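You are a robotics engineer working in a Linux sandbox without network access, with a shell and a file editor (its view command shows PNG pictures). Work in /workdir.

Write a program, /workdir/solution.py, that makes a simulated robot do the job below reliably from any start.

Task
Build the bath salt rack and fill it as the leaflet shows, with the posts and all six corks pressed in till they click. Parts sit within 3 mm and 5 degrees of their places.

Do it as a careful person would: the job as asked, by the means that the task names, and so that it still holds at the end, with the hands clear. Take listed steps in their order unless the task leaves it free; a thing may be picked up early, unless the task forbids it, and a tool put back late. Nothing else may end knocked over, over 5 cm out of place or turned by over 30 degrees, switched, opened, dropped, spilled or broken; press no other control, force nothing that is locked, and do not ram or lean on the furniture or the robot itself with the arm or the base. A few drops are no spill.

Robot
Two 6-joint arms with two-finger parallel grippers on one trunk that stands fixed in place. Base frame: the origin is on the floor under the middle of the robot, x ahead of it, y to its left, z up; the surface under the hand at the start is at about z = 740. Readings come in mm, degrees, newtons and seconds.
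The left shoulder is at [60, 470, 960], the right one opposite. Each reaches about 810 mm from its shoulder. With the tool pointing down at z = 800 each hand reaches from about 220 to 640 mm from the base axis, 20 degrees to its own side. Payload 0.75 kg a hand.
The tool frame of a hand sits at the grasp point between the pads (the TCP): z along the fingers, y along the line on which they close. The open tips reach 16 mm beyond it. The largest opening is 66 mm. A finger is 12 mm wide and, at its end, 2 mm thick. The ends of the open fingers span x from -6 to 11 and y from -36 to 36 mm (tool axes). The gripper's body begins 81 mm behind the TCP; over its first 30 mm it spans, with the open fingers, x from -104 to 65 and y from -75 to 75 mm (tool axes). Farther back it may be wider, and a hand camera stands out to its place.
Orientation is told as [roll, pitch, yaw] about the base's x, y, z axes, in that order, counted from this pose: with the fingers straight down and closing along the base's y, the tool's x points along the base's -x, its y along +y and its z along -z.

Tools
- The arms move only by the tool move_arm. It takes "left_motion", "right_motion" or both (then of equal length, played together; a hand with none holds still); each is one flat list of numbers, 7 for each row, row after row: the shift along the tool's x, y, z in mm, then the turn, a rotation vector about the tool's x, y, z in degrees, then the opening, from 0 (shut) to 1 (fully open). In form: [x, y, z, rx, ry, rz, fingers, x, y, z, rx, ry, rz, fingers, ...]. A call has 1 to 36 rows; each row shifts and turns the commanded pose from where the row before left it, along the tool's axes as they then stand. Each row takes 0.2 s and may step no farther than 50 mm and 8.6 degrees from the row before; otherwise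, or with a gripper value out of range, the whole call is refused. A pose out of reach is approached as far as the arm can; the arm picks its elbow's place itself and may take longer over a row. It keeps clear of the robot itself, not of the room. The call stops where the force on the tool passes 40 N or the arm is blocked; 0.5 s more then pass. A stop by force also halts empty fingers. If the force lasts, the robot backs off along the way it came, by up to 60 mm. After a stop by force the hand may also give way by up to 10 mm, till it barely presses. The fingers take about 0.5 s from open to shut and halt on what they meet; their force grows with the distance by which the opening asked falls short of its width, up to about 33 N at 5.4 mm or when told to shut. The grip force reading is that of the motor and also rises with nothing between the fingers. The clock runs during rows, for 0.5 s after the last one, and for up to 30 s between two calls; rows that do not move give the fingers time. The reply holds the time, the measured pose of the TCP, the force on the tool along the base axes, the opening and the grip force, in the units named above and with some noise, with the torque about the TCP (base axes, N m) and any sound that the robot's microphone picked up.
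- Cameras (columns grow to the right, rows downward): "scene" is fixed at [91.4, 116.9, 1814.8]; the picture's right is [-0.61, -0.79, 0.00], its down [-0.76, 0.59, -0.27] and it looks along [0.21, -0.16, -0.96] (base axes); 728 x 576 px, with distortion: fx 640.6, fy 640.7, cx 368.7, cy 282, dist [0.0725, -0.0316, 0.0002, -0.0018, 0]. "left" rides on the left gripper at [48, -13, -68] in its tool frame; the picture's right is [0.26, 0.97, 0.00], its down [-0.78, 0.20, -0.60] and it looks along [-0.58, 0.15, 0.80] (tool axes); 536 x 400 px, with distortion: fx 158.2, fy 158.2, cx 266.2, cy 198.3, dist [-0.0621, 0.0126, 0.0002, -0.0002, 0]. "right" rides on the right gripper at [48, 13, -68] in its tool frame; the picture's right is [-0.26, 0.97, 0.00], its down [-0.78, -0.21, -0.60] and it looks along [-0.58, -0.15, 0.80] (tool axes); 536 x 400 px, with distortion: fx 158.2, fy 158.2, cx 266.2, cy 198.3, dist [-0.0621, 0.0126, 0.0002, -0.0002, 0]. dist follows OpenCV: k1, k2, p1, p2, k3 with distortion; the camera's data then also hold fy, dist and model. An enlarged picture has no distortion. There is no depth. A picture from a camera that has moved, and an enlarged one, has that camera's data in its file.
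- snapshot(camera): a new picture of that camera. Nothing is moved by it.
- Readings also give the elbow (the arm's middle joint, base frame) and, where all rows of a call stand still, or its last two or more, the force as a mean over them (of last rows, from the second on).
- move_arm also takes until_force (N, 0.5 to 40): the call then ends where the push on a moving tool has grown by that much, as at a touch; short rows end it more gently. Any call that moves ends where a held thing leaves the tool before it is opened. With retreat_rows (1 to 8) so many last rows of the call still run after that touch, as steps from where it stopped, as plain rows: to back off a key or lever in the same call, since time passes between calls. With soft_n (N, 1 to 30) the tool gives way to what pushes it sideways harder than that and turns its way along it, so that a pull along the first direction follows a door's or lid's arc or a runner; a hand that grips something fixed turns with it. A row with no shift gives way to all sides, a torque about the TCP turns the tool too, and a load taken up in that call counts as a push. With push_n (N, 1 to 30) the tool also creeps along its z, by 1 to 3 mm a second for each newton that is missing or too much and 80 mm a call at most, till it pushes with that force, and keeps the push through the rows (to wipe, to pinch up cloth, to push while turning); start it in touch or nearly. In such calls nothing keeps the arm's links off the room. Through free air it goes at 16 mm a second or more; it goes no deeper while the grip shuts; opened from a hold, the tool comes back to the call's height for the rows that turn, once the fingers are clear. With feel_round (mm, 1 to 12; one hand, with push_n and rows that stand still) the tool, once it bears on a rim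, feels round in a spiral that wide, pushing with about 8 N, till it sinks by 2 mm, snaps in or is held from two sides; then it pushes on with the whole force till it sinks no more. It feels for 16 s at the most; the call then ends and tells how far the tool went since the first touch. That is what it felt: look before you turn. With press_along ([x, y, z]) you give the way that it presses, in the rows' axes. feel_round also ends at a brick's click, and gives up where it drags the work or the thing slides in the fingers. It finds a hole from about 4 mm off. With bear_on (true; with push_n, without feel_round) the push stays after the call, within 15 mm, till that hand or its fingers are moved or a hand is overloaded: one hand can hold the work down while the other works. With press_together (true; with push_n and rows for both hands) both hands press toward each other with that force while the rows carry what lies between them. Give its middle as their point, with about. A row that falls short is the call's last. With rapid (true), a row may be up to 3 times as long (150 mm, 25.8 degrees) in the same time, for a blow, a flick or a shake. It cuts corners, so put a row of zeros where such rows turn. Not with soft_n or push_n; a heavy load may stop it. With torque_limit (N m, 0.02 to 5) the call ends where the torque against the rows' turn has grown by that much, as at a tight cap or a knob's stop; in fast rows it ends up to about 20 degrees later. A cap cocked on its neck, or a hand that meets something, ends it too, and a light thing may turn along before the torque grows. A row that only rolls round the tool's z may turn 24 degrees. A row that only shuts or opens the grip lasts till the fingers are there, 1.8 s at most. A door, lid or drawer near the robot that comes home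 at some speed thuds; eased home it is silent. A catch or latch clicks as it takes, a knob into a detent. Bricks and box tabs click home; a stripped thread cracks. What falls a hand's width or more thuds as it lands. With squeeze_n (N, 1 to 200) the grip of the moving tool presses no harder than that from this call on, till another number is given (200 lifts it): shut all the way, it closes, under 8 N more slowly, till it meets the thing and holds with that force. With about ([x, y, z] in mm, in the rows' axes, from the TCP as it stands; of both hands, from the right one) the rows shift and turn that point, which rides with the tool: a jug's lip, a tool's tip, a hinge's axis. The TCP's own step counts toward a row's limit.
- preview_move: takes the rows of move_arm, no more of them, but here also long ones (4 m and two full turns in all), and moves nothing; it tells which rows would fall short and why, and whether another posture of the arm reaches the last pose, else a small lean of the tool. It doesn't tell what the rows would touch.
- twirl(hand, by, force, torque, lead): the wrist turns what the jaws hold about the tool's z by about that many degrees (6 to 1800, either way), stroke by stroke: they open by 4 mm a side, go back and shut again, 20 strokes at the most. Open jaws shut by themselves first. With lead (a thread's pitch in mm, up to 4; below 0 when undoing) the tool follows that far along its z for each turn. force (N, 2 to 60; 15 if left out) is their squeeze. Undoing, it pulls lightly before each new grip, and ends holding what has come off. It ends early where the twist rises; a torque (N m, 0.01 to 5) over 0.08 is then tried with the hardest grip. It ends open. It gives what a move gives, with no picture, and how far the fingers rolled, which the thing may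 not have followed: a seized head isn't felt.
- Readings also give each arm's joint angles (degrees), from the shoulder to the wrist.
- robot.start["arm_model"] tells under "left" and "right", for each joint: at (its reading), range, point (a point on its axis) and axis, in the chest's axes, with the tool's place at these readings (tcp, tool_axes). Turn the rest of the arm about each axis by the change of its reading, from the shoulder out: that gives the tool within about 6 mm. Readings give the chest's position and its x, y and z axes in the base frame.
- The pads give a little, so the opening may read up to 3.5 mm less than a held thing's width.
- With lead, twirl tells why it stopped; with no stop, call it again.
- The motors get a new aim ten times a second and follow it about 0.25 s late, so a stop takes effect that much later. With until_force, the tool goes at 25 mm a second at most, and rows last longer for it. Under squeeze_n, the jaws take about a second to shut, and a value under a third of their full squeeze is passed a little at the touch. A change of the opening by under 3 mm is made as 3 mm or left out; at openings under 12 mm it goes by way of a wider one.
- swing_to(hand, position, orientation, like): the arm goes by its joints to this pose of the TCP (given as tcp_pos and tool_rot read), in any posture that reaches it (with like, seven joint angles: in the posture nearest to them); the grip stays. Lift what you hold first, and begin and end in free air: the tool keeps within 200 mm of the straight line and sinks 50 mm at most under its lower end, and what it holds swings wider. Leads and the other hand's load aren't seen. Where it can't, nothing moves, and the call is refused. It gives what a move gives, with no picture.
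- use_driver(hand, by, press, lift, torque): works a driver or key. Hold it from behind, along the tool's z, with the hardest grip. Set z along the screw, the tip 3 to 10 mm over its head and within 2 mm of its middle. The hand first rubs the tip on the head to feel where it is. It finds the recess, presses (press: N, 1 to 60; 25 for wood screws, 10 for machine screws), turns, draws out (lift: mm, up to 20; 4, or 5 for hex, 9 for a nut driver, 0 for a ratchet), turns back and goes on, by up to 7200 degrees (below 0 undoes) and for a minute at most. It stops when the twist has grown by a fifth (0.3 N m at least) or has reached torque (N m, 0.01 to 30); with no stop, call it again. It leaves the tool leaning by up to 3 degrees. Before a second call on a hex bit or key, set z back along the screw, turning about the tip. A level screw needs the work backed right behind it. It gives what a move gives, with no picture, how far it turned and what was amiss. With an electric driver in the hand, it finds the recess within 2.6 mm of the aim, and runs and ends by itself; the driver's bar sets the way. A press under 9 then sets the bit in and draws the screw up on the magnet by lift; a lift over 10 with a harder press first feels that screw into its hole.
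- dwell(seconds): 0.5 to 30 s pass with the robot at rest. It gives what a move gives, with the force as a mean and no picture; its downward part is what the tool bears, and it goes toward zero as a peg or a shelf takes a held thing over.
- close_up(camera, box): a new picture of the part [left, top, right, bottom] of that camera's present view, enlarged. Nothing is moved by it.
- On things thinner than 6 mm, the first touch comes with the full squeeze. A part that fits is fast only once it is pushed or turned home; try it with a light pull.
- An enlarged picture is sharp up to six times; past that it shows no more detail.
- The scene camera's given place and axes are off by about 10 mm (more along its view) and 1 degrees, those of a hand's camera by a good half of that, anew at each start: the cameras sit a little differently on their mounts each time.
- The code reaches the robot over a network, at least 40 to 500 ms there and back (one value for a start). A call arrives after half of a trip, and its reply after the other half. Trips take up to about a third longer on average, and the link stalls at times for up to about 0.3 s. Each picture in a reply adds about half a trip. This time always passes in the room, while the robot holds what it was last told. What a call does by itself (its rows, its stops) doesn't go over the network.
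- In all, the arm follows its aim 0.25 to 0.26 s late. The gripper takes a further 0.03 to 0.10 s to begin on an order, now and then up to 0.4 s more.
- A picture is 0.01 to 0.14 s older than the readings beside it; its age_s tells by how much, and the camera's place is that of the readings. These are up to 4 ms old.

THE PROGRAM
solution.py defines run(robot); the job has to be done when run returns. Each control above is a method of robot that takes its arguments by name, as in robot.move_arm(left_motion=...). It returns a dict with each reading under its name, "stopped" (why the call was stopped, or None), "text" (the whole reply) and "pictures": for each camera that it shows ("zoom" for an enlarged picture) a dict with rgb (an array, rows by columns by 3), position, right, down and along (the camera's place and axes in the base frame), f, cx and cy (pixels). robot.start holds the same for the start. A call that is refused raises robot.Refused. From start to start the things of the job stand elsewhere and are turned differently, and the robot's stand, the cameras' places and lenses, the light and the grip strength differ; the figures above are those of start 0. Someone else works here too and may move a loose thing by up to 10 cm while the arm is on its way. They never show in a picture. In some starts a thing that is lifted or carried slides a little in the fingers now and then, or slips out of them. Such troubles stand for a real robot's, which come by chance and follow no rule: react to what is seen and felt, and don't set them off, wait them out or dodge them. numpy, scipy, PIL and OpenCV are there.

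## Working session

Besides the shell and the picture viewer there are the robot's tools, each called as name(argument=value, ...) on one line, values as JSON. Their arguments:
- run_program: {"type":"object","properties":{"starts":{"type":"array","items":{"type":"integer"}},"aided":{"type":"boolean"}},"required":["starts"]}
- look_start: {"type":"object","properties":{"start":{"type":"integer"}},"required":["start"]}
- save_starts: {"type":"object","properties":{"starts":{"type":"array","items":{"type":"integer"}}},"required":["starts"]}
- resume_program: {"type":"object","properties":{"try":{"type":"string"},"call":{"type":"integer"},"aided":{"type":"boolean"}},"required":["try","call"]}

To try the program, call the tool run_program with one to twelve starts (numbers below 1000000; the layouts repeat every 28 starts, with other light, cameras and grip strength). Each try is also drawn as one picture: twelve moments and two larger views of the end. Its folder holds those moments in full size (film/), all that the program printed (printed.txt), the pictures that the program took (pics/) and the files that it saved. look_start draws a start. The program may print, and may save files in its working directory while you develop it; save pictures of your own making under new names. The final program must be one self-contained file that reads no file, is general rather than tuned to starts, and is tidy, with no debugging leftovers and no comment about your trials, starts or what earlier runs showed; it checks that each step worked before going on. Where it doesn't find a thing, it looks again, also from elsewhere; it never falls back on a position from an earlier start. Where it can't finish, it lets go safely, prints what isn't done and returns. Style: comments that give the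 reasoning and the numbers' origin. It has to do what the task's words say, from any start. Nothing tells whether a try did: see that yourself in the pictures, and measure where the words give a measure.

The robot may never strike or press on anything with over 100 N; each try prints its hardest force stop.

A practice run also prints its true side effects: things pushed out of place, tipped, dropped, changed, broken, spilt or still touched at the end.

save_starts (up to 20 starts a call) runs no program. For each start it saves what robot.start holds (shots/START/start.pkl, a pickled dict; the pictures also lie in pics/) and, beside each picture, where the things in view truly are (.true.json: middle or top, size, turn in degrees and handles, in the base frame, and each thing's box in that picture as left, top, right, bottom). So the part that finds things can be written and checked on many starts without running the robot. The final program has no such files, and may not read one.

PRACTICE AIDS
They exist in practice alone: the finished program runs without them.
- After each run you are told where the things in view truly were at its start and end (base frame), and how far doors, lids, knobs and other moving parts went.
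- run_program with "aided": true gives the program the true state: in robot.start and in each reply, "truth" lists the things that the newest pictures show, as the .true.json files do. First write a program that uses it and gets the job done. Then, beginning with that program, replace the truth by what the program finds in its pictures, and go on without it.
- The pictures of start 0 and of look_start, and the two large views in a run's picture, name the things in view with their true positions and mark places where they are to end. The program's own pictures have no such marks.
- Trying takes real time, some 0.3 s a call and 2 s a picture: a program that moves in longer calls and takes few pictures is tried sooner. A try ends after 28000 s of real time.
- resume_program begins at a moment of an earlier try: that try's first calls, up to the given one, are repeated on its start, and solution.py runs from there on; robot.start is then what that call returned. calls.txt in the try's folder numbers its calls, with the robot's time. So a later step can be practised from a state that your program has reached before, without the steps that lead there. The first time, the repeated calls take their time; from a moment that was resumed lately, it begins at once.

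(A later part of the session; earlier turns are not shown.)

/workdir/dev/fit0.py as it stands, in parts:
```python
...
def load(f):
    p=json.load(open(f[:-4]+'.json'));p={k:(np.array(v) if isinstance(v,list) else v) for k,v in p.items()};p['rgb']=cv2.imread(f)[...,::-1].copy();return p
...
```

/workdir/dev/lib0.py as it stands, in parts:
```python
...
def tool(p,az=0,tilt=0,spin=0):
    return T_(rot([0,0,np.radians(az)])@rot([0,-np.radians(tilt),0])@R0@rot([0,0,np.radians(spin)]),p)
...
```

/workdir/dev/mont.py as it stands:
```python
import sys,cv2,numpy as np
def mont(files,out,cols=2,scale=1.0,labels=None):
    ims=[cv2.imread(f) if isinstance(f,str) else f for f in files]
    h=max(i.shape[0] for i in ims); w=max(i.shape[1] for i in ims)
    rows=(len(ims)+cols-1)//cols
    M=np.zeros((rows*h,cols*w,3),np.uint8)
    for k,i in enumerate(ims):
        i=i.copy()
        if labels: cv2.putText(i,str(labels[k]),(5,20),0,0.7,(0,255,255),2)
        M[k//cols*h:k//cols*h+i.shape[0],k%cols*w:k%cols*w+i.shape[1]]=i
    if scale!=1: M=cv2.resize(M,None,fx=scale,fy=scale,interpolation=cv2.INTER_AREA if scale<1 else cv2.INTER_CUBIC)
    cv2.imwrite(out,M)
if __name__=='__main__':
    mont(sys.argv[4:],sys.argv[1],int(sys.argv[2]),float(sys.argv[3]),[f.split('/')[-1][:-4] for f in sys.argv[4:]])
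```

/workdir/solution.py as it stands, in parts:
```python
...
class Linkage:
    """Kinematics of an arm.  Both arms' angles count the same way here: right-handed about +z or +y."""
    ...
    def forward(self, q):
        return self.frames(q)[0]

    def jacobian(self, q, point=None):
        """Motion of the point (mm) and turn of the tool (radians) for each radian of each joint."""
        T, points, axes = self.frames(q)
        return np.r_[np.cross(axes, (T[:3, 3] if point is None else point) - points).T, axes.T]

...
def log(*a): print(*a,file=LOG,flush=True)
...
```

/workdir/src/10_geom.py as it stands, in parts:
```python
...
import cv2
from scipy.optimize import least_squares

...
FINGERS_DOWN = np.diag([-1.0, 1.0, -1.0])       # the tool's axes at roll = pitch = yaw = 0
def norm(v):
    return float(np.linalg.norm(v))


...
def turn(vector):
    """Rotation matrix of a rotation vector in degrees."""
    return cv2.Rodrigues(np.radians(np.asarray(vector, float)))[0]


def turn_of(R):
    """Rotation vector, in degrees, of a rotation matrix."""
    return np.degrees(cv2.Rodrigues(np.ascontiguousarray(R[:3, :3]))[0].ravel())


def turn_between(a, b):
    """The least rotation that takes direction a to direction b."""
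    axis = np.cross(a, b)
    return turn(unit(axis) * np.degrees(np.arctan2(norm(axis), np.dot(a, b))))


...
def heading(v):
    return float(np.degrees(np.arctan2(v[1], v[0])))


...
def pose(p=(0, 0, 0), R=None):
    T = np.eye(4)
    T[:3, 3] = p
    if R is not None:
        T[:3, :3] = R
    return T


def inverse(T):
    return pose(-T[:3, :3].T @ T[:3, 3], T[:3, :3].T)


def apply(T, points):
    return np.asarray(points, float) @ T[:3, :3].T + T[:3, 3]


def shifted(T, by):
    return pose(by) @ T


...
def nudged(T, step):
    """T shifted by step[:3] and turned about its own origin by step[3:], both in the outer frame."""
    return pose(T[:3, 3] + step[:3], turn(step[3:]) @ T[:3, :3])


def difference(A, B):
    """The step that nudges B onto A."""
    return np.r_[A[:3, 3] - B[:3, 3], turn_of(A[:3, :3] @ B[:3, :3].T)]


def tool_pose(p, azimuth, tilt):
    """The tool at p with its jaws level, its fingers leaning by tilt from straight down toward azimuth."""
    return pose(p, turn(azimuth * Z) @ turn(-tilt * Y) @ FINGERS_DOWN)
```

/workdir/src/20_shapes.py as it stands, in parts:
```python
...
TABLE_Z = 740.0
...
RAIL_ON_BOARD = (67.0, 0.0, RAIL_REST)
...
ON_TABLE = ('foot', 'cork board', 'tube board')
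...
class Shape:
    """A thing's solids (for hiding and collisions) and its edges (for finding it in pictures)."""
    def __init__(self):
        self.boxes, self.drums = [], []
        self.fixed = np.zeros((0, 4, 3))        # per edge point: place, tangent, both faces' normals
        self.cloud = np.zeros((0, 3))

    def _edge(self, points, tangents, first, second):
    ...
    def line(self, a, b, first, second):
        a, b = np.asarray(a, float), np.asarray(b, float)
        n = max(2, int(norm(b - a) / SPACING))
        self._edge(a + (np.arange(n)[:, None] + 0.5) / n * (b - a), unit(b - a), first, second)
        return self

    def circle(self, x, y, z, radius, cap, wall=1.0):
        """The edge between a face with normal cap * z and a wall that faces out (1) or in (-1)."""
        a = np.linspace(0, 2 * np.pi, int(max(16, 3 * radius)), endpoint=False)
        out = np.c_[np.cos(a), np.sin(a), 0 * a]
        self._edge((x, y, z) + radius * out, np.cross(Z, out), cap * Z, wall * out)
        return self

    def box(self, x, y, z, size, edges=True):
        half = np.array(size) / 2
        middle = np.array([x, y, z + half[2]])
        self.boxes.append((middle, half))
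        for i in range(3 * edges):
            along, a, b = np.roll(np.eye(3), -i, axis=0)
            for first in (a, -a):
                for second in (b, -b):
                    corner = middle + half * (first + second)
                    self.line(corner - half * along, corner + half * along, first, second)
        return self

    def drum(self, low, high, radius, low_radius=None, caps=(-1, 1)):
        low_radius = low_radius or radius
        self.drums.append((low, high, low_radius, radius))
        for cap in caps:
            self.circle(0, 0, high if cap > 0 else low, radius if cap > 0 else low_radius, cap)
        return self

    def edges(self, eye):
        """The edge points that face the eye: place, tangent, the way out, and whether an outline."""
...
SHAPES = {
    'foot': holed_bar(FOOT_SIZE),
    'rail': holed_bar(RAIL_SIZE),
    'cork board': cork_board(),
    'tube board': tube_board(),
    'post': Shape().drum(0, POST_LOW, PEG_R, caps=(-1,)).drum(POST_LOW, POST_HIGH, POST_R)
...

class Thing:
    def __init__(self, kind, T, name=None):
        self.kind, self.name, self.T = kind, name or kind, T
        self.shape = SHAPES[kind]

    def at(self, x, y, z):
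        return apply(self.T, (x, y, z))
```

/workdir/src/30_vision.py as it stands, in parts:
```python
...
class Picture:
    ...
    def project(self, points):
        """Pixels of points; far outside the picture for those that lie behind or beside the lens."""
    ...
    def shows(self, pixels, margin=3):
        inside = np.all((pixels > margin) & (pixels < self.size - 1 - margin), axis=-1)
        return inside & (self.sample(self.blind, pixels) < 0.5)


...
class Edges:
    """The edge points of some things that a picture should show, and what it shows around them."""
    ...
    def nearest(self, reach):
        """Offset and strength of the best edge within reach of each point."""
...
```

```bash
cd /workdir
cat > src/45_gripper.py <<'E'
# The gripper in its tool frame.  The fingers were triangulated in the hand cameras' pictures; y counts
# from a finger's pad.  The other parts are boxes (x, y, z ranges) round what the scene camera shows.
FULL_OPENING = 66.0
TIP_Z, TIP_X = 16.3, (-2.2, 7.6)
PAD_X = sum(TIP_X) / 2
FINGER_PARTS = [
    [(x, y, TIP_Z) for x in TIP_X for y in (0, 2.1)] + [(x, y, -40) for x in (-23, 19) for y in (5, 26.5)],
    [(x, y, z) for x, z in ((19, -40), (26, -47), (26, -57), (17, -81), (-23, -40), (-27, -54), (-22, -81))
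     for y in (6, 27)]]
FINGER_EDGES = [((TIP_X[1], 0, TIP_Z), (TIP_X[0], 0, TIP_Z)), ((TIP_X[0], 0, TIP_Z), (-23.5, 6, -42.7)),
                ((TIP_X[1], 2.1, TIP_Z), (18.2, 24.6, -35.7))]
BODY_PARTS = [((-38, 30), (-75, 75), (-112, -81)),       # the fingers' slide
              ((-32, 32), (-32, 32), (-230, -112)),      # motor and wrist
              ((-106, -32), (-25, 25), (-160, -102))]    # the bracket opposite the camera
CAMERA_BOX = ((42, 68), (-12, 12), (-90, -62))           # y from the camera's own place


def finger_points(points, width, side):
    points = np.array(points, float)
    points[..., 1] = side * (points[..., 1] + width / 2)
    return points


def finger_outline(width):
    """The fingers' edges that stand out against the background, as a thing that can be fitted."""
    shape = Shape()
    for side in (1, -1):
        for a, b in finger_points(FINGER_EDGES, width, side):
            shape.line(a, b, X - Z, X - Z)
    return Thing('fingers', np.eye(4), shape=shape)


def finger_mask(picture, tool, width, margin):
    """1 for the pixels whose rays meet a finger that is grown by the margin."""
    step = 4
    columns, rows = [np.arange(step / 2 - 0.5, n, step) for n in picture.size]
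    rays = picture.rays(np.stack(np.meshgrid(columns, rows), axis=-1)) @ tool[:3, :3]
    eye, mask = apply(inverse(tool), picture.eye), np.zeros(len(rays), bool)
    for side in (1, -1):
        for part in FINGER_PARTS:
            planes = ConvexHull(finger_points(part, width, side)).equations
            closing = rays @ planes[:, :3].T
            t = (margin - planes[:, 3] - planes[:, :3] @ eye) / np.where(closing == 0, 1e-9, closing)
            enter, leave = np.where(closing < 0, t, 0).max(axis=1), np.where(closing >= 0, t, np.inf).min(axis=1)
            mask |= np.maximum(enter, 0) < leave
    return cv2.resize(mask.reshape(len(rows), -1).astype(np.float32), tuple(picture.size))


def lattice(ranges, step):
    """Points on the faces of a box."""
    grid = np.stack(np.meshgrid(*[np.linspace(a, b, int(np.ceil((b - a) / step)) + 1) for a, b in ranges]), -1)
    grid = grid.reshape(-1, 3)
    return grid[np.any((grid == grid.min(axis=0)) | (grid == grid.max(axis=0)), axis=1)]


def finger_cloud():
    """Points on the outside of a finger, closer together toward its tip."""
    points = []
    for z in (TIP_Z, 13, 9, 5, 0, -6, -13, -21, -30, -40):
        s = (TIP_Z - z) / (TIP_Z + 40)
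        low, high = np.array([TIP_X[0], 0]) + s * np.array([-21, 5]), np.array([TIP_X[1], 2.1]) + s * np.array([11.5, 24.4])
        points += [(x, y, z) for x in np.linspace(low[0], high[0], 3) for y in (low[1], high[1])]
    return np.r_[points, lattice(((-27, 26), (6, 27), (-81, -50)), 18)]


FINGER_CLOUD = finger_cloud()


E
cat > src/50_hand.py <<'E'
class Trouble(Exception):
    """A step did not work out; whoever catches this looks again and tries anew."""


class Hand:
    """One arm with its gripper and camera.  Poses are true ones: the readings, put right by the bias."""
    STIFFNESS = np.radians([43, 265, 227, 10.4, 37, 10.4]) * 1000   # N mm a degree, from pressing tests
    FRICTION = np.array([0.25, 0.7, 0.55, 0.8, 0.3, 0.7])           # degrees by which a joint trails its aim
    MOST_STRETCH = 592.0        # shoulder to wrist; at 606 the elbow is straight

    def __init__(self, robot, side):
        self.robot, self.side = robot, side
        self.sign = 1 if side == 'left' else -1
        self.link = Linkage(robot.start['arm_model'][side], np.array(robot.start['chest position']))
        self.bias = np.zeros(6)
        self.held, self.grip = None, None       # a thing, and its pose in the tool frame
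        self.heard = ''
        self._read(robot.start)
        self.command, self.opening = self.reading.copy(), self.width
        self.given_mount = inverse(self.reading) @ Picture(robot.start['pictures'][side]).T
        self.mount = self.given_mount
        self.trail = np.array([self.FRICTION, -self.FRICTION])      # when turning up, and down; learnt as it goes
        self.body = np.concatenate([lattice(part, 16) for part in BODY_PARTS]
                                   + [lattice(CAMERA_BOX, 13) + self.mount[1, 3] * Y])

    def _read(self, reply):
        roll, pitch, yaw = reply[self.side + '_tool_rot']
        self.reading = pose(reply[self.side + '_tcp_pos'],
                            turn(yaw * Z) @ turn(pitch * Y) @ turn(roll * X) @ FINGERS_DOWN)
        self.width = reply[self.side + '_gripper_width']
        self.force = np.array(reply[self.side + '_ft_force'])
        self.carry_along()

    def carry_along(self):
        if self.held:
            self.held.T = self.T @ self.grip

    @property
    def T(self):
        return nudged(self.reading, self.bias)

    @property
    def q(self):
        return self.link.angles(self.reading)

    def angles(self, T):
        return self.link.angles(nudged(T, -self.bias))

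    def pose_at(self, q):
        return nudged(self.link.forward(q), self.bias)

    def reaches(self, T, spare=0.0):
        """Whether the arm gets there, clear of its joints' ends, its own base and the straight wrist."""
        stretch = self.link.stretch(nudged(T, -self.bias))
        if not 230 < stretch < self.MOST_STRETCH - spare:
            return False
        q = self.angles(T)
        return bool(np.all(q > self.link.limits[:, 0] + 8) and np.all(q < self.link.limits[:, 1] - 8) and q[4] > 12)

    def _play(self, commands, **options):
        """Sends commanded poses, one a row.  Returns why the arm stopped early, or None."""
        rows, last = [], self.command
        for T in commands:
            step = inverse(last) @ T
            shift, spin = step[:3, 3], turn_of(step)
            n = int(max(norm(shift) / 48, norm(spin) / 8.3)) + 1
            rows += [[*(turn(-spin * i / n) @ shift / n), *(spin / n), self.opening / FULL_OPENING] for i in range(n)]
            last = T
        self.command = last
        for first in range(0, len(rows), 36):
            flat = [float(v) for row in rows[first:first + 36] for v in row]
            reply = self.robot.move_arm(**{self.side + '_motion': flat}, **options)
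            self._read(reply)
            self.heard += ' '.join(line for line in reply['text'].splitlines()
                                   if not line.startswith(('left', 'right', 'chest', 'time', 'stops so')))
            if reply['stopped'] or 'commanded pose is now' in reply['text']:
                self.command = self.reading.copy()
                return reply['stopped'] or 'a row fell short'
        return None

    def run(self, path, free=True):
        """Follows joint angles, one set a row.  Each aim leads its joint by what friction takes away."""
        last, way, aims = self.q, np.zeros(6), []
        for q in path:
            moves = np.abs(q - last) > 0.02
            way, last = np.where(moves, np.sign(q - last), way), np.where(moves, q, last)
            aims.append(q + np.where(way > 0, self.trail[0], np.where(way < 0, self.trail[1], self.trail.mean(axis=0))))
        # At the end the lead is taken back, so that nothing creeps while a picture is taken.
        rest = path[-1] + self.trail.mean(axis=0)
        stopped = self._play([self.link.forward(q) for q in aims + [aims[-1]] * 3 + [rest]])
        if stopped:
            raise Trouble(f'the {self.side} arm {stopped}')
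        if free:
            short = np.clip(path[-1] - self.q, -self.FRICTION, self.FRICTION)
            self.trail += short * np.array([np.where(way > 0, 0.7, 0.2), np.where(way < 0, 0.7, 0.2)]) * (way != 0)

    def line_to(self, T, speed=40.0):
        """The joint angles of a straight way there, at that many mm a second."""
        start = self.T
        step = difference(T, start)
        n = int(max(norm(step[:3]), 3 * norm(step[3:])) / (0.2 * speed)) + 1
        return [self.angles(nudged(start, step * (i + 1) / n)) for i in range(n)]

    def glide(self, T, speed=40.0, free=True):
        self.run(self.line_to(T, speed), free)

    def settle(self, T, point=(0, 0, 0), within=0.5, speed=40.0):
        """Glides to T and corrects until the point (tool frame) is that near its aim, or thrice that in height."""
        for _ in range(6):
            self.glide(T, speed)
            miss = apply(T, point) - apply(self.T, point)
            trace('    settle', miss, difference(T, self.T)[3:])
            if norm(miss * (1, 1, 1 / 3)) < within:
                break

    def press(self, force, point, T=None, rows=5):
        """Bears with a force (N) at a point of the tool, by aiming each joint off by its share of the load."""
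        q = self.q if T is None else self.angles(T)
        J = self.link.jacobian(q, apply(self.link.forward(q), point))
        torque = J[:3].T @ force
        aim = q + self.trail.mean(axis=0) + torque / self.STIFFNESS
        aim += np.clip(torque / self.STIFFNESS / 0.3, -1, 1) * (self.trail[0] - self.trail[1]) / 2
        now = self.link.angles(self.command)
        return self._play([self.link.forward(now + (aim - now) * min(1, (i + 1) / rows)) for i in range(rows + 1)])

    def relax(self):
        """Takes all load off the joints where they stand."""
        self._play([self.link.forward(self.q + self.trail.mean(axis=0))] * 2)

    def open_to(self, opening):
        self.opening = float(np.clip(opening, 0, FULL_OPENING))
        self._play([self.command] * 4)

    def cloud(self, width):
        """Points on the fingers, and on the rest of the gripper."""
        return np.concatenate([finger_points(FINGER_CLOUD, width, side) for side in (1, -1)]), self.body

    def picture(self, around=None, margin=1.5):
        """A new picture; enlarged, if points are given, so that it just holds them."""
        if around is None:
            data = self.robot.snapshot(camera=self.side)['pictures'][self.side]
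        else:
            whole = Picture(self.robot.start['pictures'][self.side])
            whole.T = self.T @ self.mount
            pixels = np.clip(whole.project(around), 0, whole.size)
            low, high = pixels.min(axis=0), pixels.max(axis=0)
            half = whole.size / 2 * np.clip(np.max((high - low + 12) / whole.size), 1 / 5, 1)
            middle = np.clip((low + high) / 2, half, whole.size - half)
            box = [int(v) for v in np.r_[middle - half, middle + half]]
            data = self.robot.close_up(camera=self.side, box=box)['pictures']['zoom']
        picture = Picture(data)
        self.reading = picture.T @ inverse(self.given_mount)
        self.carry_along()
        picture.T = self.T @ self.mount
        picture.blind = finger_mask(picture, self.T, self.width, margin)
        return picture

    def calibrate_camera(self):
        """The camera sits up to 12 mm off its given place.  Its view of the open fingers tells where."""
        tips = np.concatenate([finger_points([(0, 0, 24), (16, 14, -20), (-18, 0, -25)], self.width, s) for s in (1, -1)])
        pictures = [self.picture(), self.picture(apply(self.T, tips))]
        for picture in pictures:
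            picture.T, picture.blind = self.given_mount, 0 * picture.blind
        spread = np.diag([4.5, 4.5, 4.5, 0.35, 0.35, 0.35])
        fit = max((Fit(pictures, [finger_outline(self.width)], [], self.given_mount[:3, 3], spread) for _ in range(5)),
                  key=lambda fit: fit.match)
        trace('mount', self.side, fit.match, fit.spread @ fit.state)
        if fit.match > 0.65:
            self.mount = inverse(fit.move) @ self.given_mount
        return fit.match > 0.65


E
cat > src/60_world.py <<'E'
# ----------------------------------------------------------------------------------------------
# What is known of the table.
# ----------------------------------------------------------------------------------------------
def flat_pose(x, y, yaw, z=TABLE_Z):
    return pose((x, y, z), turn(yaw * Z))


class World:
    """The things, and one Kalman filter for the hands' biases and the places of the three big things.

    The big things lie flat on the table, so every sight of one also tells the camera's tilt and height.
    """

    def __init__(self, robot):
        self.hands = [Hand(robot, 'left'), Hand(robot, 'right')]
        self.left, self.right = self.hands
        self.things = []
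        # The task gives the hands' errors as some millimetres and 2 to 6 degrees.
        self.covariance = np.diag(np.r_[[4, 4, 5, 2.5, 2.5, 2.5] * 2, np.zeros(9)] ** 2)
        self.last_look = {hand: hand.reading for hand in self.hands}

    def all(self, kind):
        return [thing for thing in self.things if thing.kind == kind]

    def the(self, kind):
        return next(iter(self.all(kind)), None)

    def family(self, base):
        return [thing for thing in self.things if thing is base or thing.on is base]

    def besides(self, things):
        return [thing for thing in self.things if thing not in things]

    def _slots(self, thing):
        return 12 + 3 * ON_TABLE.index(thing.kind) + np.arange(3)

    def put(self, base, T):
        move = T @ inverse(base.T)
        for thing in self.family(base):
            thing.T = move @ thing.T

    def unsettle(self, base, mm, degrees):
        """Notes that a big thing may have been shifted and turned by about so much."""
        slots = self._slots(base)
        self.covariance[slots, slots] += np.array([mm, mm, degrees]) ** 2

    def locate(self, hand, pictures, base, least=0.5):
        """Fits a big thing, with all that sits on it, and shares the surprise between it and the hand."""
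        own = 6 * self.hands.index(hand) + np.arange(6)
        travel = difference(hand.reading, self.last_look[hand])
        self.last_look[hand] = hand.reading
        # The bias drifts with the posture: by about 2 mm and half a degree across the table.
        drift = 0.15 + min(1.0, norm(travel[:3]) / 150 + norm(travel[3:]) / 40)
        self.covariance[own, own] += (drift * np.array([2, 2, 2, 0.6, 0.6, 0.5])) ** 2
        pivot, slots = hand.T[:3, 3], self._slots(base)
        A = np.zeros((6, len(self.covariance)))
        A[:, own] = -np.eye(6)
        A[:, slots] = np.c_[np.eye(6)[:, :2], np.r_[np.radians(np.cross(Z, pivot - base.T[:3, 3])), Z]]
        S = A @ self.covariance @ A.T
        family, before, best = self.family(base), base.T, None
        for widen in (1, 1.5, 2.5, 2.5):
            fit = Fit(pictures, family, self.besides(family), pivot, widen * np.linalg.cholesky(S))
            self.put(base, before)
            if fit.count > 40 and (best is None or fit.match > best.match + 0.03):
                best = fit
            if best and best.match > 0.7:
                break
        trace('  locate', hand.side, base.name, best and (round(best.match, 2), int(best.count), best.spread @ best.state))
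        if best is None or best.match < least:
            show(pictures[-1], family, self.besides(family), 'lost')
            return False
        gain = self.covariance @ A.T @ np.linalg.inv(S)
        change = gain @ best.spread @ best.state
        self.covariance += gain @ (best.doubt - S) @ gain.T
        for big in self.things:
            if big.kind in ON_TABLE:
                dx, dy, dyaw = change[self._slots(big)]
                self.put(big, flat_pose(big.T[0, 3] + dx, big.T[1, 3] + dy, heading(big.T[:, 0]) + dyaw))
        other = self.hands[1 - self.hands.index(hand)]
        other.bias = other.bias + change[(own + 6) % 12]
        # The camera is placed so that it sees the thing exactly as fitted.
        correction = base.T @ inverse(best.move @ before)
        hand.bias = difference(correction @ hand.T, hand.reading)
        hand.carry_along()
        for picture in pictures:
            picture.T = correction @ picture.T
        show(pictures[-1], family, self.besides(family), base.kind)
        return True

    def refine(self, pictures, thing, spread, pivot=None, tries=3):
        """Fits one small thing; spread is in its own axes.  It keeps the best fit's pose."""
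        R, before, best = thing.T[:3, :3], thing.T, None
        spread = np.kron(np.eye(2), R) @ (np.diag(spread) if np.ndim(spread) == 1 else spread)
        pivot = thing.middle if pivot is None else pivot
        for _ in range(tries):
            fit = Fit(pictures, [thing], self.besides([thing]), pivot, spread)
            thing.T = before
            if best is None or fit.match > best.match:
                best = fit
        thing.T = best.move @ before
        trace('  refine', thing.name, round(best.match, 2), int(best.count), best.spread @ best.state, np.sqrt(np.diag(best.doubt)))
        show(pictures[-1], [thing], self.besides([thing]), thing.kind)
        return best


E
python3 - <<'E'
s=open('/workdir/src/10_geom.py').read()
s=s.replace("from scipy.optimize import least_squares","from scipy.spatial import ConvexHull")
open('/workdir/src/10_geom.py','w').write(s)
s=open('/workdir/src/20_shapes.py').read()
s=s[:s.index("class Thing:")]+'''class Thing:
    def __init__(self, kind, T, on=None, name=None, shape=None):
        self.kind, self.name, self.T = kind, name or kind, T
        self.on = on                            # the big thing that it sits on, if any
        self.shape = shape or SHAPES[kind]

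    def at(self, x, y, z):
        return apply(self.T, (x, y, z))

    @property
    def axis(self):
        return self.T[:3, 2]

    @property
    def middle(self):
        return self.at(0, 0, self.shape.height / 2)


'''
s=s.replace("        self.cloud = np.zeros((0, 3))\n","        self.height = 0.0\n")
s=s.replace("        self.boxes.append((middle, half))\n","        self.boxes.append((middle, half))\n        self.height = max(self.height, z + size[2])\n")
s=s.replace("        self.drums.append((low, high, low_radius, radius))\n","        self.drums.append((low, high, low_radius, radius))\n        self.height = max(self.height, high)\n")
open('/workdir/src/20_shapes.py','w').write(s)
E
cat > dev/debug.py <<'E'
import os,pickle
np.set_printoptions(suppress=True,linewidth=220,precision=1)
LOG=open('log.txt','w'); NSHOW=[0]; CALLS=[0]
def trace(*a): print(f'[{CALLS[0]}]',*[round(x,2) if isinstance(x,float) else x for x in a],file=LOG,flush=True)
def show(pic,things,others,tag):
    s=1.5;im=cv2.resize(pic.rgb[...,::-1].astype(np.uint8),None,fx=s,fy=s,interpolation=cv2.INTER_CUBIC)
    e=Edges(pic,things,others) if things else None
    if e and e.count:
        o,st=e.nearest(1.5)
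        for p,a,b in zip(e.pixels,o,st):
            cv2.circle(im,tuple(int(v) for v in ((p+.5)*s-.5)*4),4,(0,255,0) if b>.25 and abs(a)<1 else (255,80,0),-1,cv2.LINE_AA,2)
    os.makedirs('v',exist_ok=True);NSHOW[0]+=1
    cv2.imwrite(f'v/{CALLS[0]:04d}_{NSHOW[0]%100:02d}_{tag.replace(" ","")}.jpg',im,[cv2.IMWRITE_JPEG_QUALITY,85])
class Spy:
    def __init__(s,r): s.r=r;s.start=r.start;s.Refused=r.Refused;s.truth=r.start.get('truth')
    def __getattr__(s,n):
        def f(**k):
            CALLS[0]+=1;x=getattr(s.r,n)(**k)
            if 'truth' in x: s.truth=x['truth']
            t=[l for l in x['text'].splitlines() if not l.startswith(('left','right','chest','time','stops so','taken')) and 'times; it has' not in l]
            if t: trace('      ROBOT:',' | '.join(t))
            return x
        return f
E
cat > dev/aid.py <<'E'
def from_truth(W,tr):
    kinds={'salt rack foot':'foot','rack rail':'rail','salt tube':'tube','rack post':'post','tube cork':'cork'}
    T=[]
    for t in tr:
        k=kinds.get(t['name'])
        if k and not t['tilt']: T.append(Thing(k,flat_pose(*t['centre'][:2],t['yaw']+90,t['foot_top_z'][0])))
    cb=Thing('cork board',[w for w in T if w.kind=='rail'][0].T@pose(-np.array(RAIL_ON_BOARD)));cb.T[2,3]=740
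    u=[w for w in T if w.kind=='tube'];tb=Thing('tube board',pose(np.r_[np.mean([w.T[:2,3] for w in u],0),740],u[0].T[:3,:3]))
    for w in T:
        if w.kind=='tube': w.on=tb
        elif w.T[2,3]>745: w.on=cb
    W.things=T+[cb,tb]
    for k in ON_TABLE: W.unsettle(W.the(k),1,.5)
def tru(robot,name): return [(t['centre'],t['yaw'],t['tilt']) for t in robot.truth if name in t['name']]
def jmove(h,T):
    a,b=h.q,h.angles(T);n=int(np.abs((b-a)/[4,4,4,8,7,8]).max())+1
    h.run([a+(b-a)*(i+1)/n for i in range(n)])
E
cat > exp/e5.py <<'E'
def run(robot):
    robot=Spy(robot);W=World(robot);from_truth(W,robot.truth);R,L=W.right,W.left
    foot,cb=W.the('foot'),W.the('cork board')
    jmove(L,tool_pose([250,550,1050],0,0))
    jmove(R,tool_pose([cb.T[0,3]-30,cb.T[1,3]+150,1020],15,0))
    R.calibrate_camera()
    p=R.picture();W.locate(R,[p],cb);W.locate(R,[p],foot);trace(R.bias)
    # drag the foot
    def grip_pose(F,z): 
        T=tool_pose(apply(F,(0,-72,z)),heading(F[:,0]),15);return T@pose((-PAD_X,0,-TIP_Z))
    R.opening=30
    jmove(R,grip_pose(foot.T,90));W.locate(R,[R.picture()],foot);trace(R.bias)
    R.settle(grip_pose(foot.T,35),(PAD_X,0,TIP_Z),1);W.locate(R,[R.picture()],foot);trace(R.bias)
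    R.settle(grip_pose(foot.T,15),(PAD_X,0,TIP_Z),1);W.locate(R,[R.picture()],foot);trace(R.bias)
    R.open_to(0);trace('width',R.width,R.force)
    goal=flat_pose(cb.T[0,3]-70,foot.T[1,3]+15,0)
    R.glide(grip_pose(goal,15),free=False);trace(difference(grip_pose(goal,15),R.T),R.width,R.force)
    R.relax();R.open_to(28);R.glide(shifted(R.T,(0,0,60)))
    W.put(foot,goal);W.unsettle(foot,5,3);W.locate(R,[R.picture()],foot);trace(R.bias,goal[:3,3],foot.T[:3,3],tru(robot,'foot'))
    for k,(post,py,tilt,az0,az1) in enumerate(zip(sorted(W.all('post'),key=lambda p:p.T[0,3]),(120,-120),(50,20),(90,60),(45,10))):
        G=lambda P,az,up=0: tool_pose(apply(P,(0,0,52+up)),az,tilt)@pose((-PAD_X,0,-6))
        R.opening=40
        jmove(R,shifted(R.T,(0,0,120)));jmove(R,G(post.T,az0,140));jmove(R,G(post.T,az0,55));p=R.picture();W.locate(R,[p],cb);trace(R.bias)
        W.refine([p],post,[1,1,.3,1,1,0])
        R.settle(G(post.T,az0),within=.8);p=R.picture();W.locate(R,[p],cb);trace(R.bias)
        R.open_to(0);trace('width',R.width,R.force)
        R.held,R.grip,post.on=post,inverse(R.T)@post.T,None
        R.glide(shifted(R.T,(0,0,30)),free=False);R.glide(shifted(R.T,(0,0,90)),100)
        def aim(up):
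            T=tool_pose((0,0,0),az1,tilt);T[:3,:3]=turn_between(T[:3,:3]@R.grip[:3,2],Z)@T[:3,:3]
            return shifted(T,foot.at(0,py,19.5+up)-apply(T,R.grip[:3,3]))
        jmove(R,aim(100));jmove(R,aim(25))
        for up in (12,3,3):
            p=R.picture();W.locate(R,[p],foot);trace(R.bias)
            z=R.picture(np.array([post.at(x,y,z) for x in(-15,15) for y in(-15,15) for z in(-20,70)]));W.locate(R,[z],foot)
            W.refine([z],post,[2,2,2,3,3,0]);R.grip=inverse(R.T)@post.T
            trace('tip',apply(inverse(foot.T),post.T[:3,3]),post.axis*57.3,tru(robot,'post'),tru(robot,'foot'))
            R.settle(aim(up),R.grip[:3,3],.4)
        R.glide(aim(-5),15,free=False);trace('in',apply(inverse(foot.T),post.T[:3,3]),post.axis*57.3,R.force,tru(robot,'post'))
        z=R.picture(np.array([post.at(x,y,z) for x in(-15,15) for y in(-15,15) for z in(-20,70)]))
        for f in (4,8,12,16,20,25,30):
            q0=R.q;R.press(-f*Z,R.grip[:3,3]);trace('press',f,apply(inverse(foot.T),post.T[:3,3]),post.axis*57.3,R.force,R.q-q0,R.width)
            if 'click' in R.heard: break
        R.heard='';R.relax();z=R.picture(np.array([post.at(x,y,z) for x in(-15,15) for y in(-15,15) for z in(-20,70)]))
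        trace(tru(robot,'post'),tru(robot,'foot'))
        R.held=None;post.on=foot;R.open_to(40);R.glide(shifted(R.T,(0,0,60)));W.unsettle(foot,2,1)
    jmove(R,shifted(R.T,(0,0,100)))
E
cat > mk.sh <<'E'
#!/bin/bash
# mk.sh EXPERIMENT : library + debugging + experiment -> solution.py
cat src/[1-8]*.py dev/debug.py dev/aid.py exp/$1.py > solution.py; python3 -m py_compile solution.py
E
chmod +x mk.sh; ./mk.sh e5
```

```text
(no output)
```

run_program(starts=[24], aided=true)

```text
start 24: the program ran to its end; ended at 194 s after 119 calls; force stops 0; side effects: none; picture: runs/009_start24/film.png
truly, at the start (base frame, mm): salt rack foot middle [540.0, -60.0, 750.0], turned -90.0 degrees; rack rail middle [587.0, -355.0, 764.0], turned -90.0 degrees; salt tube middle [565.0, 218.0, 802.0], turned -90.0 degrees; salt tube middle [475.0, 138.0, 802.0], turned -90.0 degrees; salt tube middle [475.0, 298.0, 802.0], turned -90.0 degrees; salt tube middle [565.0, 138.0, 802.0], turned -90.0 degrees; salt tube middle [475.0, 218.0, 802.0], turned -90.0 degrees; salt tube middle [565.0, 298.0, 802.0], turned -90.0 degrees; rack post middle [450.0, -445.0, 792.0], turned -90.0 degrees; rack post middle [510.0, -445.0, 792.0], turned -90.0 degrees; tube cork middle [480.0, -253.0, 762.0], turned -120.0 degrees; tube cork middle [406.0, -315.0, 752.0], turned 88.0 degrees; tube cork middle [450.0, -375.0, 762.0], turned -90.0 degrees; tube cork middle [409.0, -197.0, 752.0], turned 146.0 degrees; tube cork middle [510.0, -315.0, 762.0], turned -90.0 degrees; tube cork middle [510.0, -375.0, 762.0], turned -90.0 degrees
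truly, at the end (base frame, mm): salt rack foot middle [485.0, -73.0, 750.0], turned -107.0 degrees; rack rail middle [585.0, -357.0, 764.0], turned -91.0 degrees; salt tube middle [565.0, 218.0, 802.0], turned -90.0 degrees; salt tube middle [475.0, 138.0, 802.0], turned -90.0 degrees; salt tube middle [475.0, 298.0, 802.0], turned -90.0 degrees; salt tube middle [565.0, 138.0, 802.0], turned -90.0 degrees; salt tube middle [475.0, 218.0, 802.0], turned -90.0 degrees; salt tube middle [565.0, 298.0, 802.0], turned -90.0 degrees; rack post middle [221.0, 56.0, 54.0], turned 100.0 degrees; rack post middle [450.0, -188.0, 791.0], turned -156.0 degrees; tube cork middle [479.0, -254.0, 762.0], turned -121.0 degrees; tube cork middle [406.0, -315.0, 752.0], turned 88.0 degrees; tube cork middle [448.0, -375.0, 762.0], turned -91.0 degrees; tube cork middle [407.0, -205.0, 752.0], turned 135.0 degrees; tube cork middle [509.0, -316.0, 762.0], turned -91.0 degrees; tube cork middle [508.0, -376.0, 762.0], turned -91.0 degrees
```

```bash
cd /workdir; cut -c1-250 runs/009_start24/log.txt
```

```text
[4] mount right 0.92 [ 8.6 -2.2 -0.1  0.4  0.4 -1. ]
[5]   locate right cork board (0.77, 887, array([-0.6,  3.5,  2.1,  2.4, -1.8,  0.7]))
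[5]   locate right foot (0.77, 119, array([-0.9, -1.2,  0.3,  0.1, -0. ,  0.4]))
[5] [ 1.3 -2.6 -2.3 -2.4  1.8 -0.9]
[7]   locate right foot (1.0, 424, array([-0.8,  4. ,  0.4, -0.2,  0.3, -0.2]))
[7] [ 2.1 -6.5 -2.7 -2.3  1.5 -0.7]
[8]     settle [-0.   0.3 -1.6] [-0.  -0.2  0.1]
[9]   locate right foot (0.99, 296, array([-0.1,  0.4, -0.2,  0. ,  0.1, -0.1]))
[9] [ 2.1 -6.9 -2.5 -2.3  1.4 -0.7]
[10]     settle [ 0.6  0.8 -0.9] [-0.  -0.1  0. ]
[11]   locate right foot (0.96, 197, array([-0.2, -0.2,  0.1, -0. , -0.1, -0. ]))
[11] [ 2.4 -6.6 -2.7 -2.3  1.4 -0.6]
[12] width 10.2 [-6.7 -6.  -0.2]
[13] [-10.3   8.5  -0.7   0.1   0.8   1.7] 10.2 [-0.4 -2.5 -0.6]
[17]   locate right foot (1.0, 403, array([10.7, -9.4, -0.4,  0.2,  0.3, -2.2]))
[17] [ 1.  -5.7 -2.3 -2.5  1.2 -0.5] [450.2 -45.2 740. ] [462.4 -53.3 740. ] [([465.0, -56.0, 750.0], -92.0, 0)]
[21]   locate right cork board (0.31, 919, array([ 0.5, -3.2, -7.1, -1.4, -0.7, -0.6]))
[21] [ 1.  -5.7 -2.3 -2.5  1.2 -0.5]
[21]   refine post 0.29 98 [ 1.8 -0.   0.  -0.1 -0.7 -0. ] [0.2 0.7 0.3 0.9 0.6 0. ]
[22]     settle [-0.9 -1.  -0.5] [ 0.1 -0.1  0.3]
[23]     settle [ 0.6 -1.7 -0.4] [-0.4 -0.  -0.6]
[24]     settle [-0.2 -0.7 -0.4] [ 0.2 -0.2  0.1]
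[25]   locate right cork board (0.43, 706, array([-0.8, -2.5, -6.8, -3.9, -0.8, -1.8]))
[25] [ 1.  -5.7 -2.3 -2.5  1.2 -0.5]
[26] width 10.9 [ 0.1  0.1 -0.5]
[31]   locate right foot (0.85, 85, array([-4. , -0.9,  4.7, -0.4,  0.5,  0.1]))
[31] [ 4.2 -4.7 -7.  -2.2  0.7 -0.3]
[32]   locate right foot (0.83, 77, array([-0.1, -0.1,  0.3,  0.1,  0. ,  0.2]))
[32]   refine post 0.29 58 [ 0.9 -1.6 -0.3  1.3  1.4  0. ] [1.2 1.  1.6 1.7 2.1 0. ]
[32] tip [  4.8 119.2  36.4] [ 1.  -0.9 57.3] [([464.0, 54.0, 813.0], -140.0, 1), ([510.0, -445.0, 792.0], -90.0, 0)] [([465.0, -56.0, 750.0], -92.0, 0)]
[33]     settle [-2.5 -0.3 -2.3] [ 0.   0.3 -0. ]
[34]     settle [-1.1  0.7 -0.3] [ 0.3  0.2 -0.3]
[35]     settle [-0.5  0.2  0.3] [-0.   0.2 -0.4]
[36]     settle [-0.3  0.2 -0.5] [ 0.2  0.2 -0.1]
[37]   locate right foot (0.8, 101, array([-1. ,  0.2, -1.4, -0. ,  0.2,  0. ]))
[37] [ 5.3 -4.8 -5.9 -2.3  0.4 -0.5]
[38]   locate right foot (0.73, 86, array([-0.2,  0.3, -0.2, -0.1,  0.1,  0.1]))
[38]   refine post 0.29 58 [-0.2 -0.1 -0.3 -0.1  0.2 -0. ] [1.4 1.1 1.7 1.8 2.1 0. ]
[38] tip [  0.8 119.   33.2] [-0.3  0.3 57.3] [([460.0, 55.0, 810.0], -140.0, 1), ([510.0, -445.0, 792.0], -90.0, 0)] [([465.0, -56.0, 750.0], -92.0, 0)]
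[39]     settle [-1.1 -1.7 -2.7] [-0.   0.3 -0.7]
[40]     settle [-1.9 -0.9 -2.6] [-0.1  0.4 -0.1]
[41]     settle [-1.8 -0.1 -2.3] [-0.1  0.2 -0. ]
[42]     settle [-1.4 -0.1 -2.3] [ 0.2  0.4 -0.4]
[43]     settle [-0.8 -0.4 -2.1] [-0.1  0.4 -0.1]
[44]     settle [-1.9 -0.7 -2.2] [ 0.   0.5 -0.2]
[45]   locate right foot (0.82, 111, array([-0.6, -0.1, -0.6, -0.1,  0.1,  0.1]))
[45] [ 6.  -5.  -5.2 -2.2  0.3 -0.7]
[46]   locate right foot (0.73, 93, array([-0.1,  0.1,  0.2,  0. ,  0. ,  0.1]))
[46]   refine post 0.39 62 [-3.5 -3.2 -3.6 -4.   4.1 -0. ] [0.8 0.6 1.4 1.4 1.8 0. ]
[46] tip [ -4.8 114.4  21.3] [ 3.6  3.9 57.1] [([461.0, 56.0, 802.0], -141.0, 3), ([510.0, -445.0, 792.0], -90.0, 0)] [([465.0, -55.0, 750.0], -92.0, 0)]
[47]     settle [4.4 1.5 6. ] [ 0.6 -1.  -0.2]
[48]     settle [0.4 3.9 5.1] [ 0.7 -0.5 -0.1]
[49]     settle [ 4.9 -1.4  3.5] [ 0.5 -0.2 -0.5]
[50]     settle [ 1.4 -0.   2.1] [ 0.1 -0.1 -0. ]
[51]     settle [-0.1  0.5  2. ] [-0.1 -0.2 -0.1]
[52]     settle [ 2.2 -0.4  2. ] [ 0.4 -0.  -0.2]
[53] in [  1.1 119.4  15.8] [ 0.2  0.1 57.3] [ 0.2 -1.3  2.2] [([467.0, 60.0, 802.0], -143.0, 4), ([510.0, -445.0, 792.0], -90.0, 0)]
[55] press 4 [ -1.  118.7  15.9] [ 1.3 -0.1 57.3] [-0.2 -1.   9.2] [-0.1 -0.2 -0.2  5.5 -0.5 -4.5] 9.9
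[56] press 8 [ -2.7 117.6  15.6] [ 2.8 -0.7 57.2] [-0.1 -1.4 13.1] [-0.2 -0.2  0.1  4.  -0.7 -2.6] 9.5
[57] press 12 [ -4.4 116.3  14. ] [ 4.1 -1.1 57.1] [-0.6 -1.6 14.2] [-0.3 -0.1  0.2  2.5 -0.9 -1.5] 9.5
[58] press 16 [ -9.  113.2   8.3] [ 5.5 -0.5 57. ] [-2.4 -3.5 18.3] [-0.2  0.   0.5  5.  -1.  -4.7] 9.2
[59]       ROBOT: stopped in row 6 (right hand): the held thing left the tool; the commanded pose is now the measured one
[59] press 20 [ -9.3  94.7 -16.5] [ 8.   1.2 56.7] [-0.4 -2.4  2.2] [-1.1  1.2  1.5  4.  -0.5 -3.2] 0.0
[60]       ROBOT: heard: thud
[60] press 25 [-19.4  86.4 -35.5] [10.2  2.  56.4] [ 0.8  0.1 16.7] [-0.1  0.9  1.5 -3.5 -0.9  4.5] 0.0
[61] press 30 [-20.1  84.  -35.6] [10.8  1.8 56.2] [ 3.2 -0.2 27.6] [-0.4 -0.3  0.6 -1.  -0.8  1.2] 0.0
[63] [([221.0, 56.0, 54.0], 100.0, 90), ([510.0, -445.0, 792.0], -90.0, 0)] [([465.0, -55.0, 750.0], -92.0, 0)]
[69]   locate right cork board (0.82, 852, array([ 6.4, -9.6, -3.4, -2.5, -2.3, -1.4]))
[69] [ 0.3  3.9 -1.2  0.3  2.6  0.9]
[69]   refine post 0.74 81 [ 0.  -0.1 -0.1 -0.2 -0.4 -0. ] [0.2 0.2 0.3 0.4 0.5 0. ]
[70]     settle [ 0.4 -2.  -0.7] [-0.3 -0.1  0.4]
[71]     settle [-0.8 -1.1 -0.6] [-0.1  0.1 -0.5]
[72]     settle [ 1.2 -0.4  1.1] [ 0.  -0.3 -0. ]
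[73]     settle [-1.  -0.1 -0.3] [-0.2  0.2  0.3]
[74]     settle [ 3.1 -1.8  1.9] [-0.  -0.6  0.1]
[75]     settle [-1.9 -0.3 -1.4] [-0.   0.3 -0.1]
[76]   locate right cork board (0.81, 670, array([-0.7, -0.6, -0. , -0.4, -0. ,  0.1]))
[76] [ 0.9  4.4 -1.2  0.7  2.6  0.9]
[77] width 14.6 [0.2 0.5 0. ]
[82]   locate right foot (1.0, 350, array([-1.7,  6.4,  1.6,  3.1,  1.2,  0.2]))
[82] [ 1.9  1.2 -2.4 -2.4  1.5  0.7]
[83]   locate right foot (0.99, 129, array([ 0.2,  0.2,  0.3,  0. ,  0. , -0. ]))
[83]   refine post 0.82 60 [ 0.3 -1.6  1.6  0.7 -0.7  0.1] [0.4 0.1 0.5 0.1 0.4 0. ]
[83] tip [   7.8 -130.2   48.7] [-3.   1.9 57.2] [([221.0, 56.0, 54.0], 100.0, 90), ([465.0, -185.0, 830.0], -142.0, 3)] [([465.0, -56.0, 750.0], -93.0, 0)]
[84]     settle [-0.2  0.8  0.2] [ 0.   0.1 -0.2]
[85]     settle [-1.3  1.  -0.5] [0.  0.1 0.5]
[86]     settle [-0.7  0.5 -0.1] [ 0.   0.1 -0.1]
[87]     settle [-1.   0.3 -0.3] [-0.2  0.2  0.5]
[88]     settle [-0.3 -0.3 -0.1] [ 0.   0.  -0.6]
[89]     settle [-1.  -0.4 -0.9] [ 0.1  0.5 -0.4]
[90]   locate right foot (0.96, 401, array([ 1.1, -0.3,  0.4, -0. , -0. , -0.2]))
[90] [ 0.6  1.3 -3.1 -2.4  1.4  0.9]
[91]   locate right foot (1.0, 141, array([ 0.1,  0.1,  0.2,  0. , -0. ,  0. ]))
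[91]   refine post 0.79 61 [ 0.2 -0.  -0.2 -0.  -0.  -0. ] [0.4 0.1 0.5 0.1 0.4 0. ]
[91] tip [  -0.4 -119.3   31.5] [-0.3  0.1 57.3] [([221.0, 56.0, 54.0], 100.0, 90), ([459.0, -175.0, 813.0], -141.0, 0)] [([465.0, -56.0, 750.0], -93.0, 0)]
[92]     settle [ 0.8 -0.4 -1. ] [-0.1 -0.1 -0.1]
[93]     settle [-0.2 -0.5  1.1] [-0.  -0.2 -0.2]
[94]     settle [-1.7 -1.1 -3.9] [-0.5  0.3  0.3]
[95]     settle [-0.6  0.2 -0.6] [0.  0.1 0.1]
[96]     settle [0.9 1.  1.4] [0.1 0.  0.2]
[97]     settle [1.7 0.4 1.2] [ 0.1 -0.2 -0.2]
[98]   locate right foot (0.98, 343, array([-0.1, -0.1, -0.3, -0. ,  0.1, -0.1]))
[98] [ 0.6  1.3 -3.2 -2.4  1.4  0.9]
[99]   locate right foot (1.0, 106, array([ 0. ,  0.1,  0. ,  0. , -0. , -0. ]))
[99]   refine post 0.78 65 [ 0.2 -0.  -1.  -0.1  0.6  0. ] [0.4 0.1 0.6 0.1 0.4 0. ]
[99] tip [  -2.4 -120.3   19.8] [ 0.8  0.1 57.3] [([221.0, 56.0, 54.0], 100.0, 90), ([458.0, -176.0, 803.0], -141.0, 0)] [([465.0, -56.0, 750.0], -93.0, 0)]
[100]     settle [-0.6  0.1 -2. ] [-0. -0.  0.]
[101]     settle [-1.1 -0.1 -0. ] [0.  0.1 0.1]
[102]     settle [ 1.1 -2.1 -0.7] [-0.1  0.  -0.4]
[103]     settle [-1.1  0.1  0.1] [-0.1  0.2  0. ]
[104]     settle [0.5 0.2 0.4] [ 0.1 -0.2 -0.1]
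[105]     settle [-1.3 -0.5 -0.2] [-0.2  0.2 -0. ]
[106] in [  -0.8 -120.2   14.9] [ 0.  -0.  57.3] [-0.1 -1.5 -1. ] [([221.0, 56.0, 54.0], 100.0, 90), ([459.0, -176.0, 798.0], -142.0, 0)]
[108] press 4 [  -4.  -120.7   11.6] [ 0.7 -0.2 57.3] [2.9 0.5 2.5] [-0.   0.3  0.1  0.6  0.2  0.6] 14.6
[109] press 8 [  -7.4 -121.8    8. ] [ 1.5 -0.2 57.3] [5.8 3.9 9.4] [0.  0.3 0.1 0.5 0.3 0.7] 14.6
[110]       ROBOT: heard: snap
[110] press 12 [ -10.6 -121.9    6.3] [ 2.5 -0.5 57.2] [ 4.2  2.4 14.4] [-0.1  0.1 -0.1  1.3  0.5  0.2] 14.6
[111] press 16 [ -11.6 -122.1    5.8] [ 2.9 -1.1 57.2] [ 4.6  2.1 17.1] [-0.2  0.  -0.   0.7  0.2  0.8] 14.6
[112] press 20 [ -14.6 -124.2    3.4] [ 4.2 -1.4 57.1] [ 5.8  2.9 18.9] [-0.4  0.2 -0.1  1.6  0.7 -0.2] 14.6
[113] press 25 [ -21.1 -127.6   -2.7] [ 6.1 -1.3 57. ] [ 7.3  3.4 19.3] [-0.3  0.6  0.   1.9  1.  -0.5] 14.6
[114]       ROBOT: stopped in row 6 (right hand): the held thing left the tool; the commanded pose is now the measured one
[114] press 30 [ -43.7 -135.6  -23.1] [10.1  0.4 56.4] [-1.3 -1.1  4.3] [ 0.5  1.8  1.1  2.3  1.4 -0.7] 0.0
[116] [([221.0, 56.0, 54.0], 100.0, 90), ([450.0, -188.0, 791.0], -156.0, 0)] [([485.0, -73.0, 750.0], -107.0, 0)]
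```

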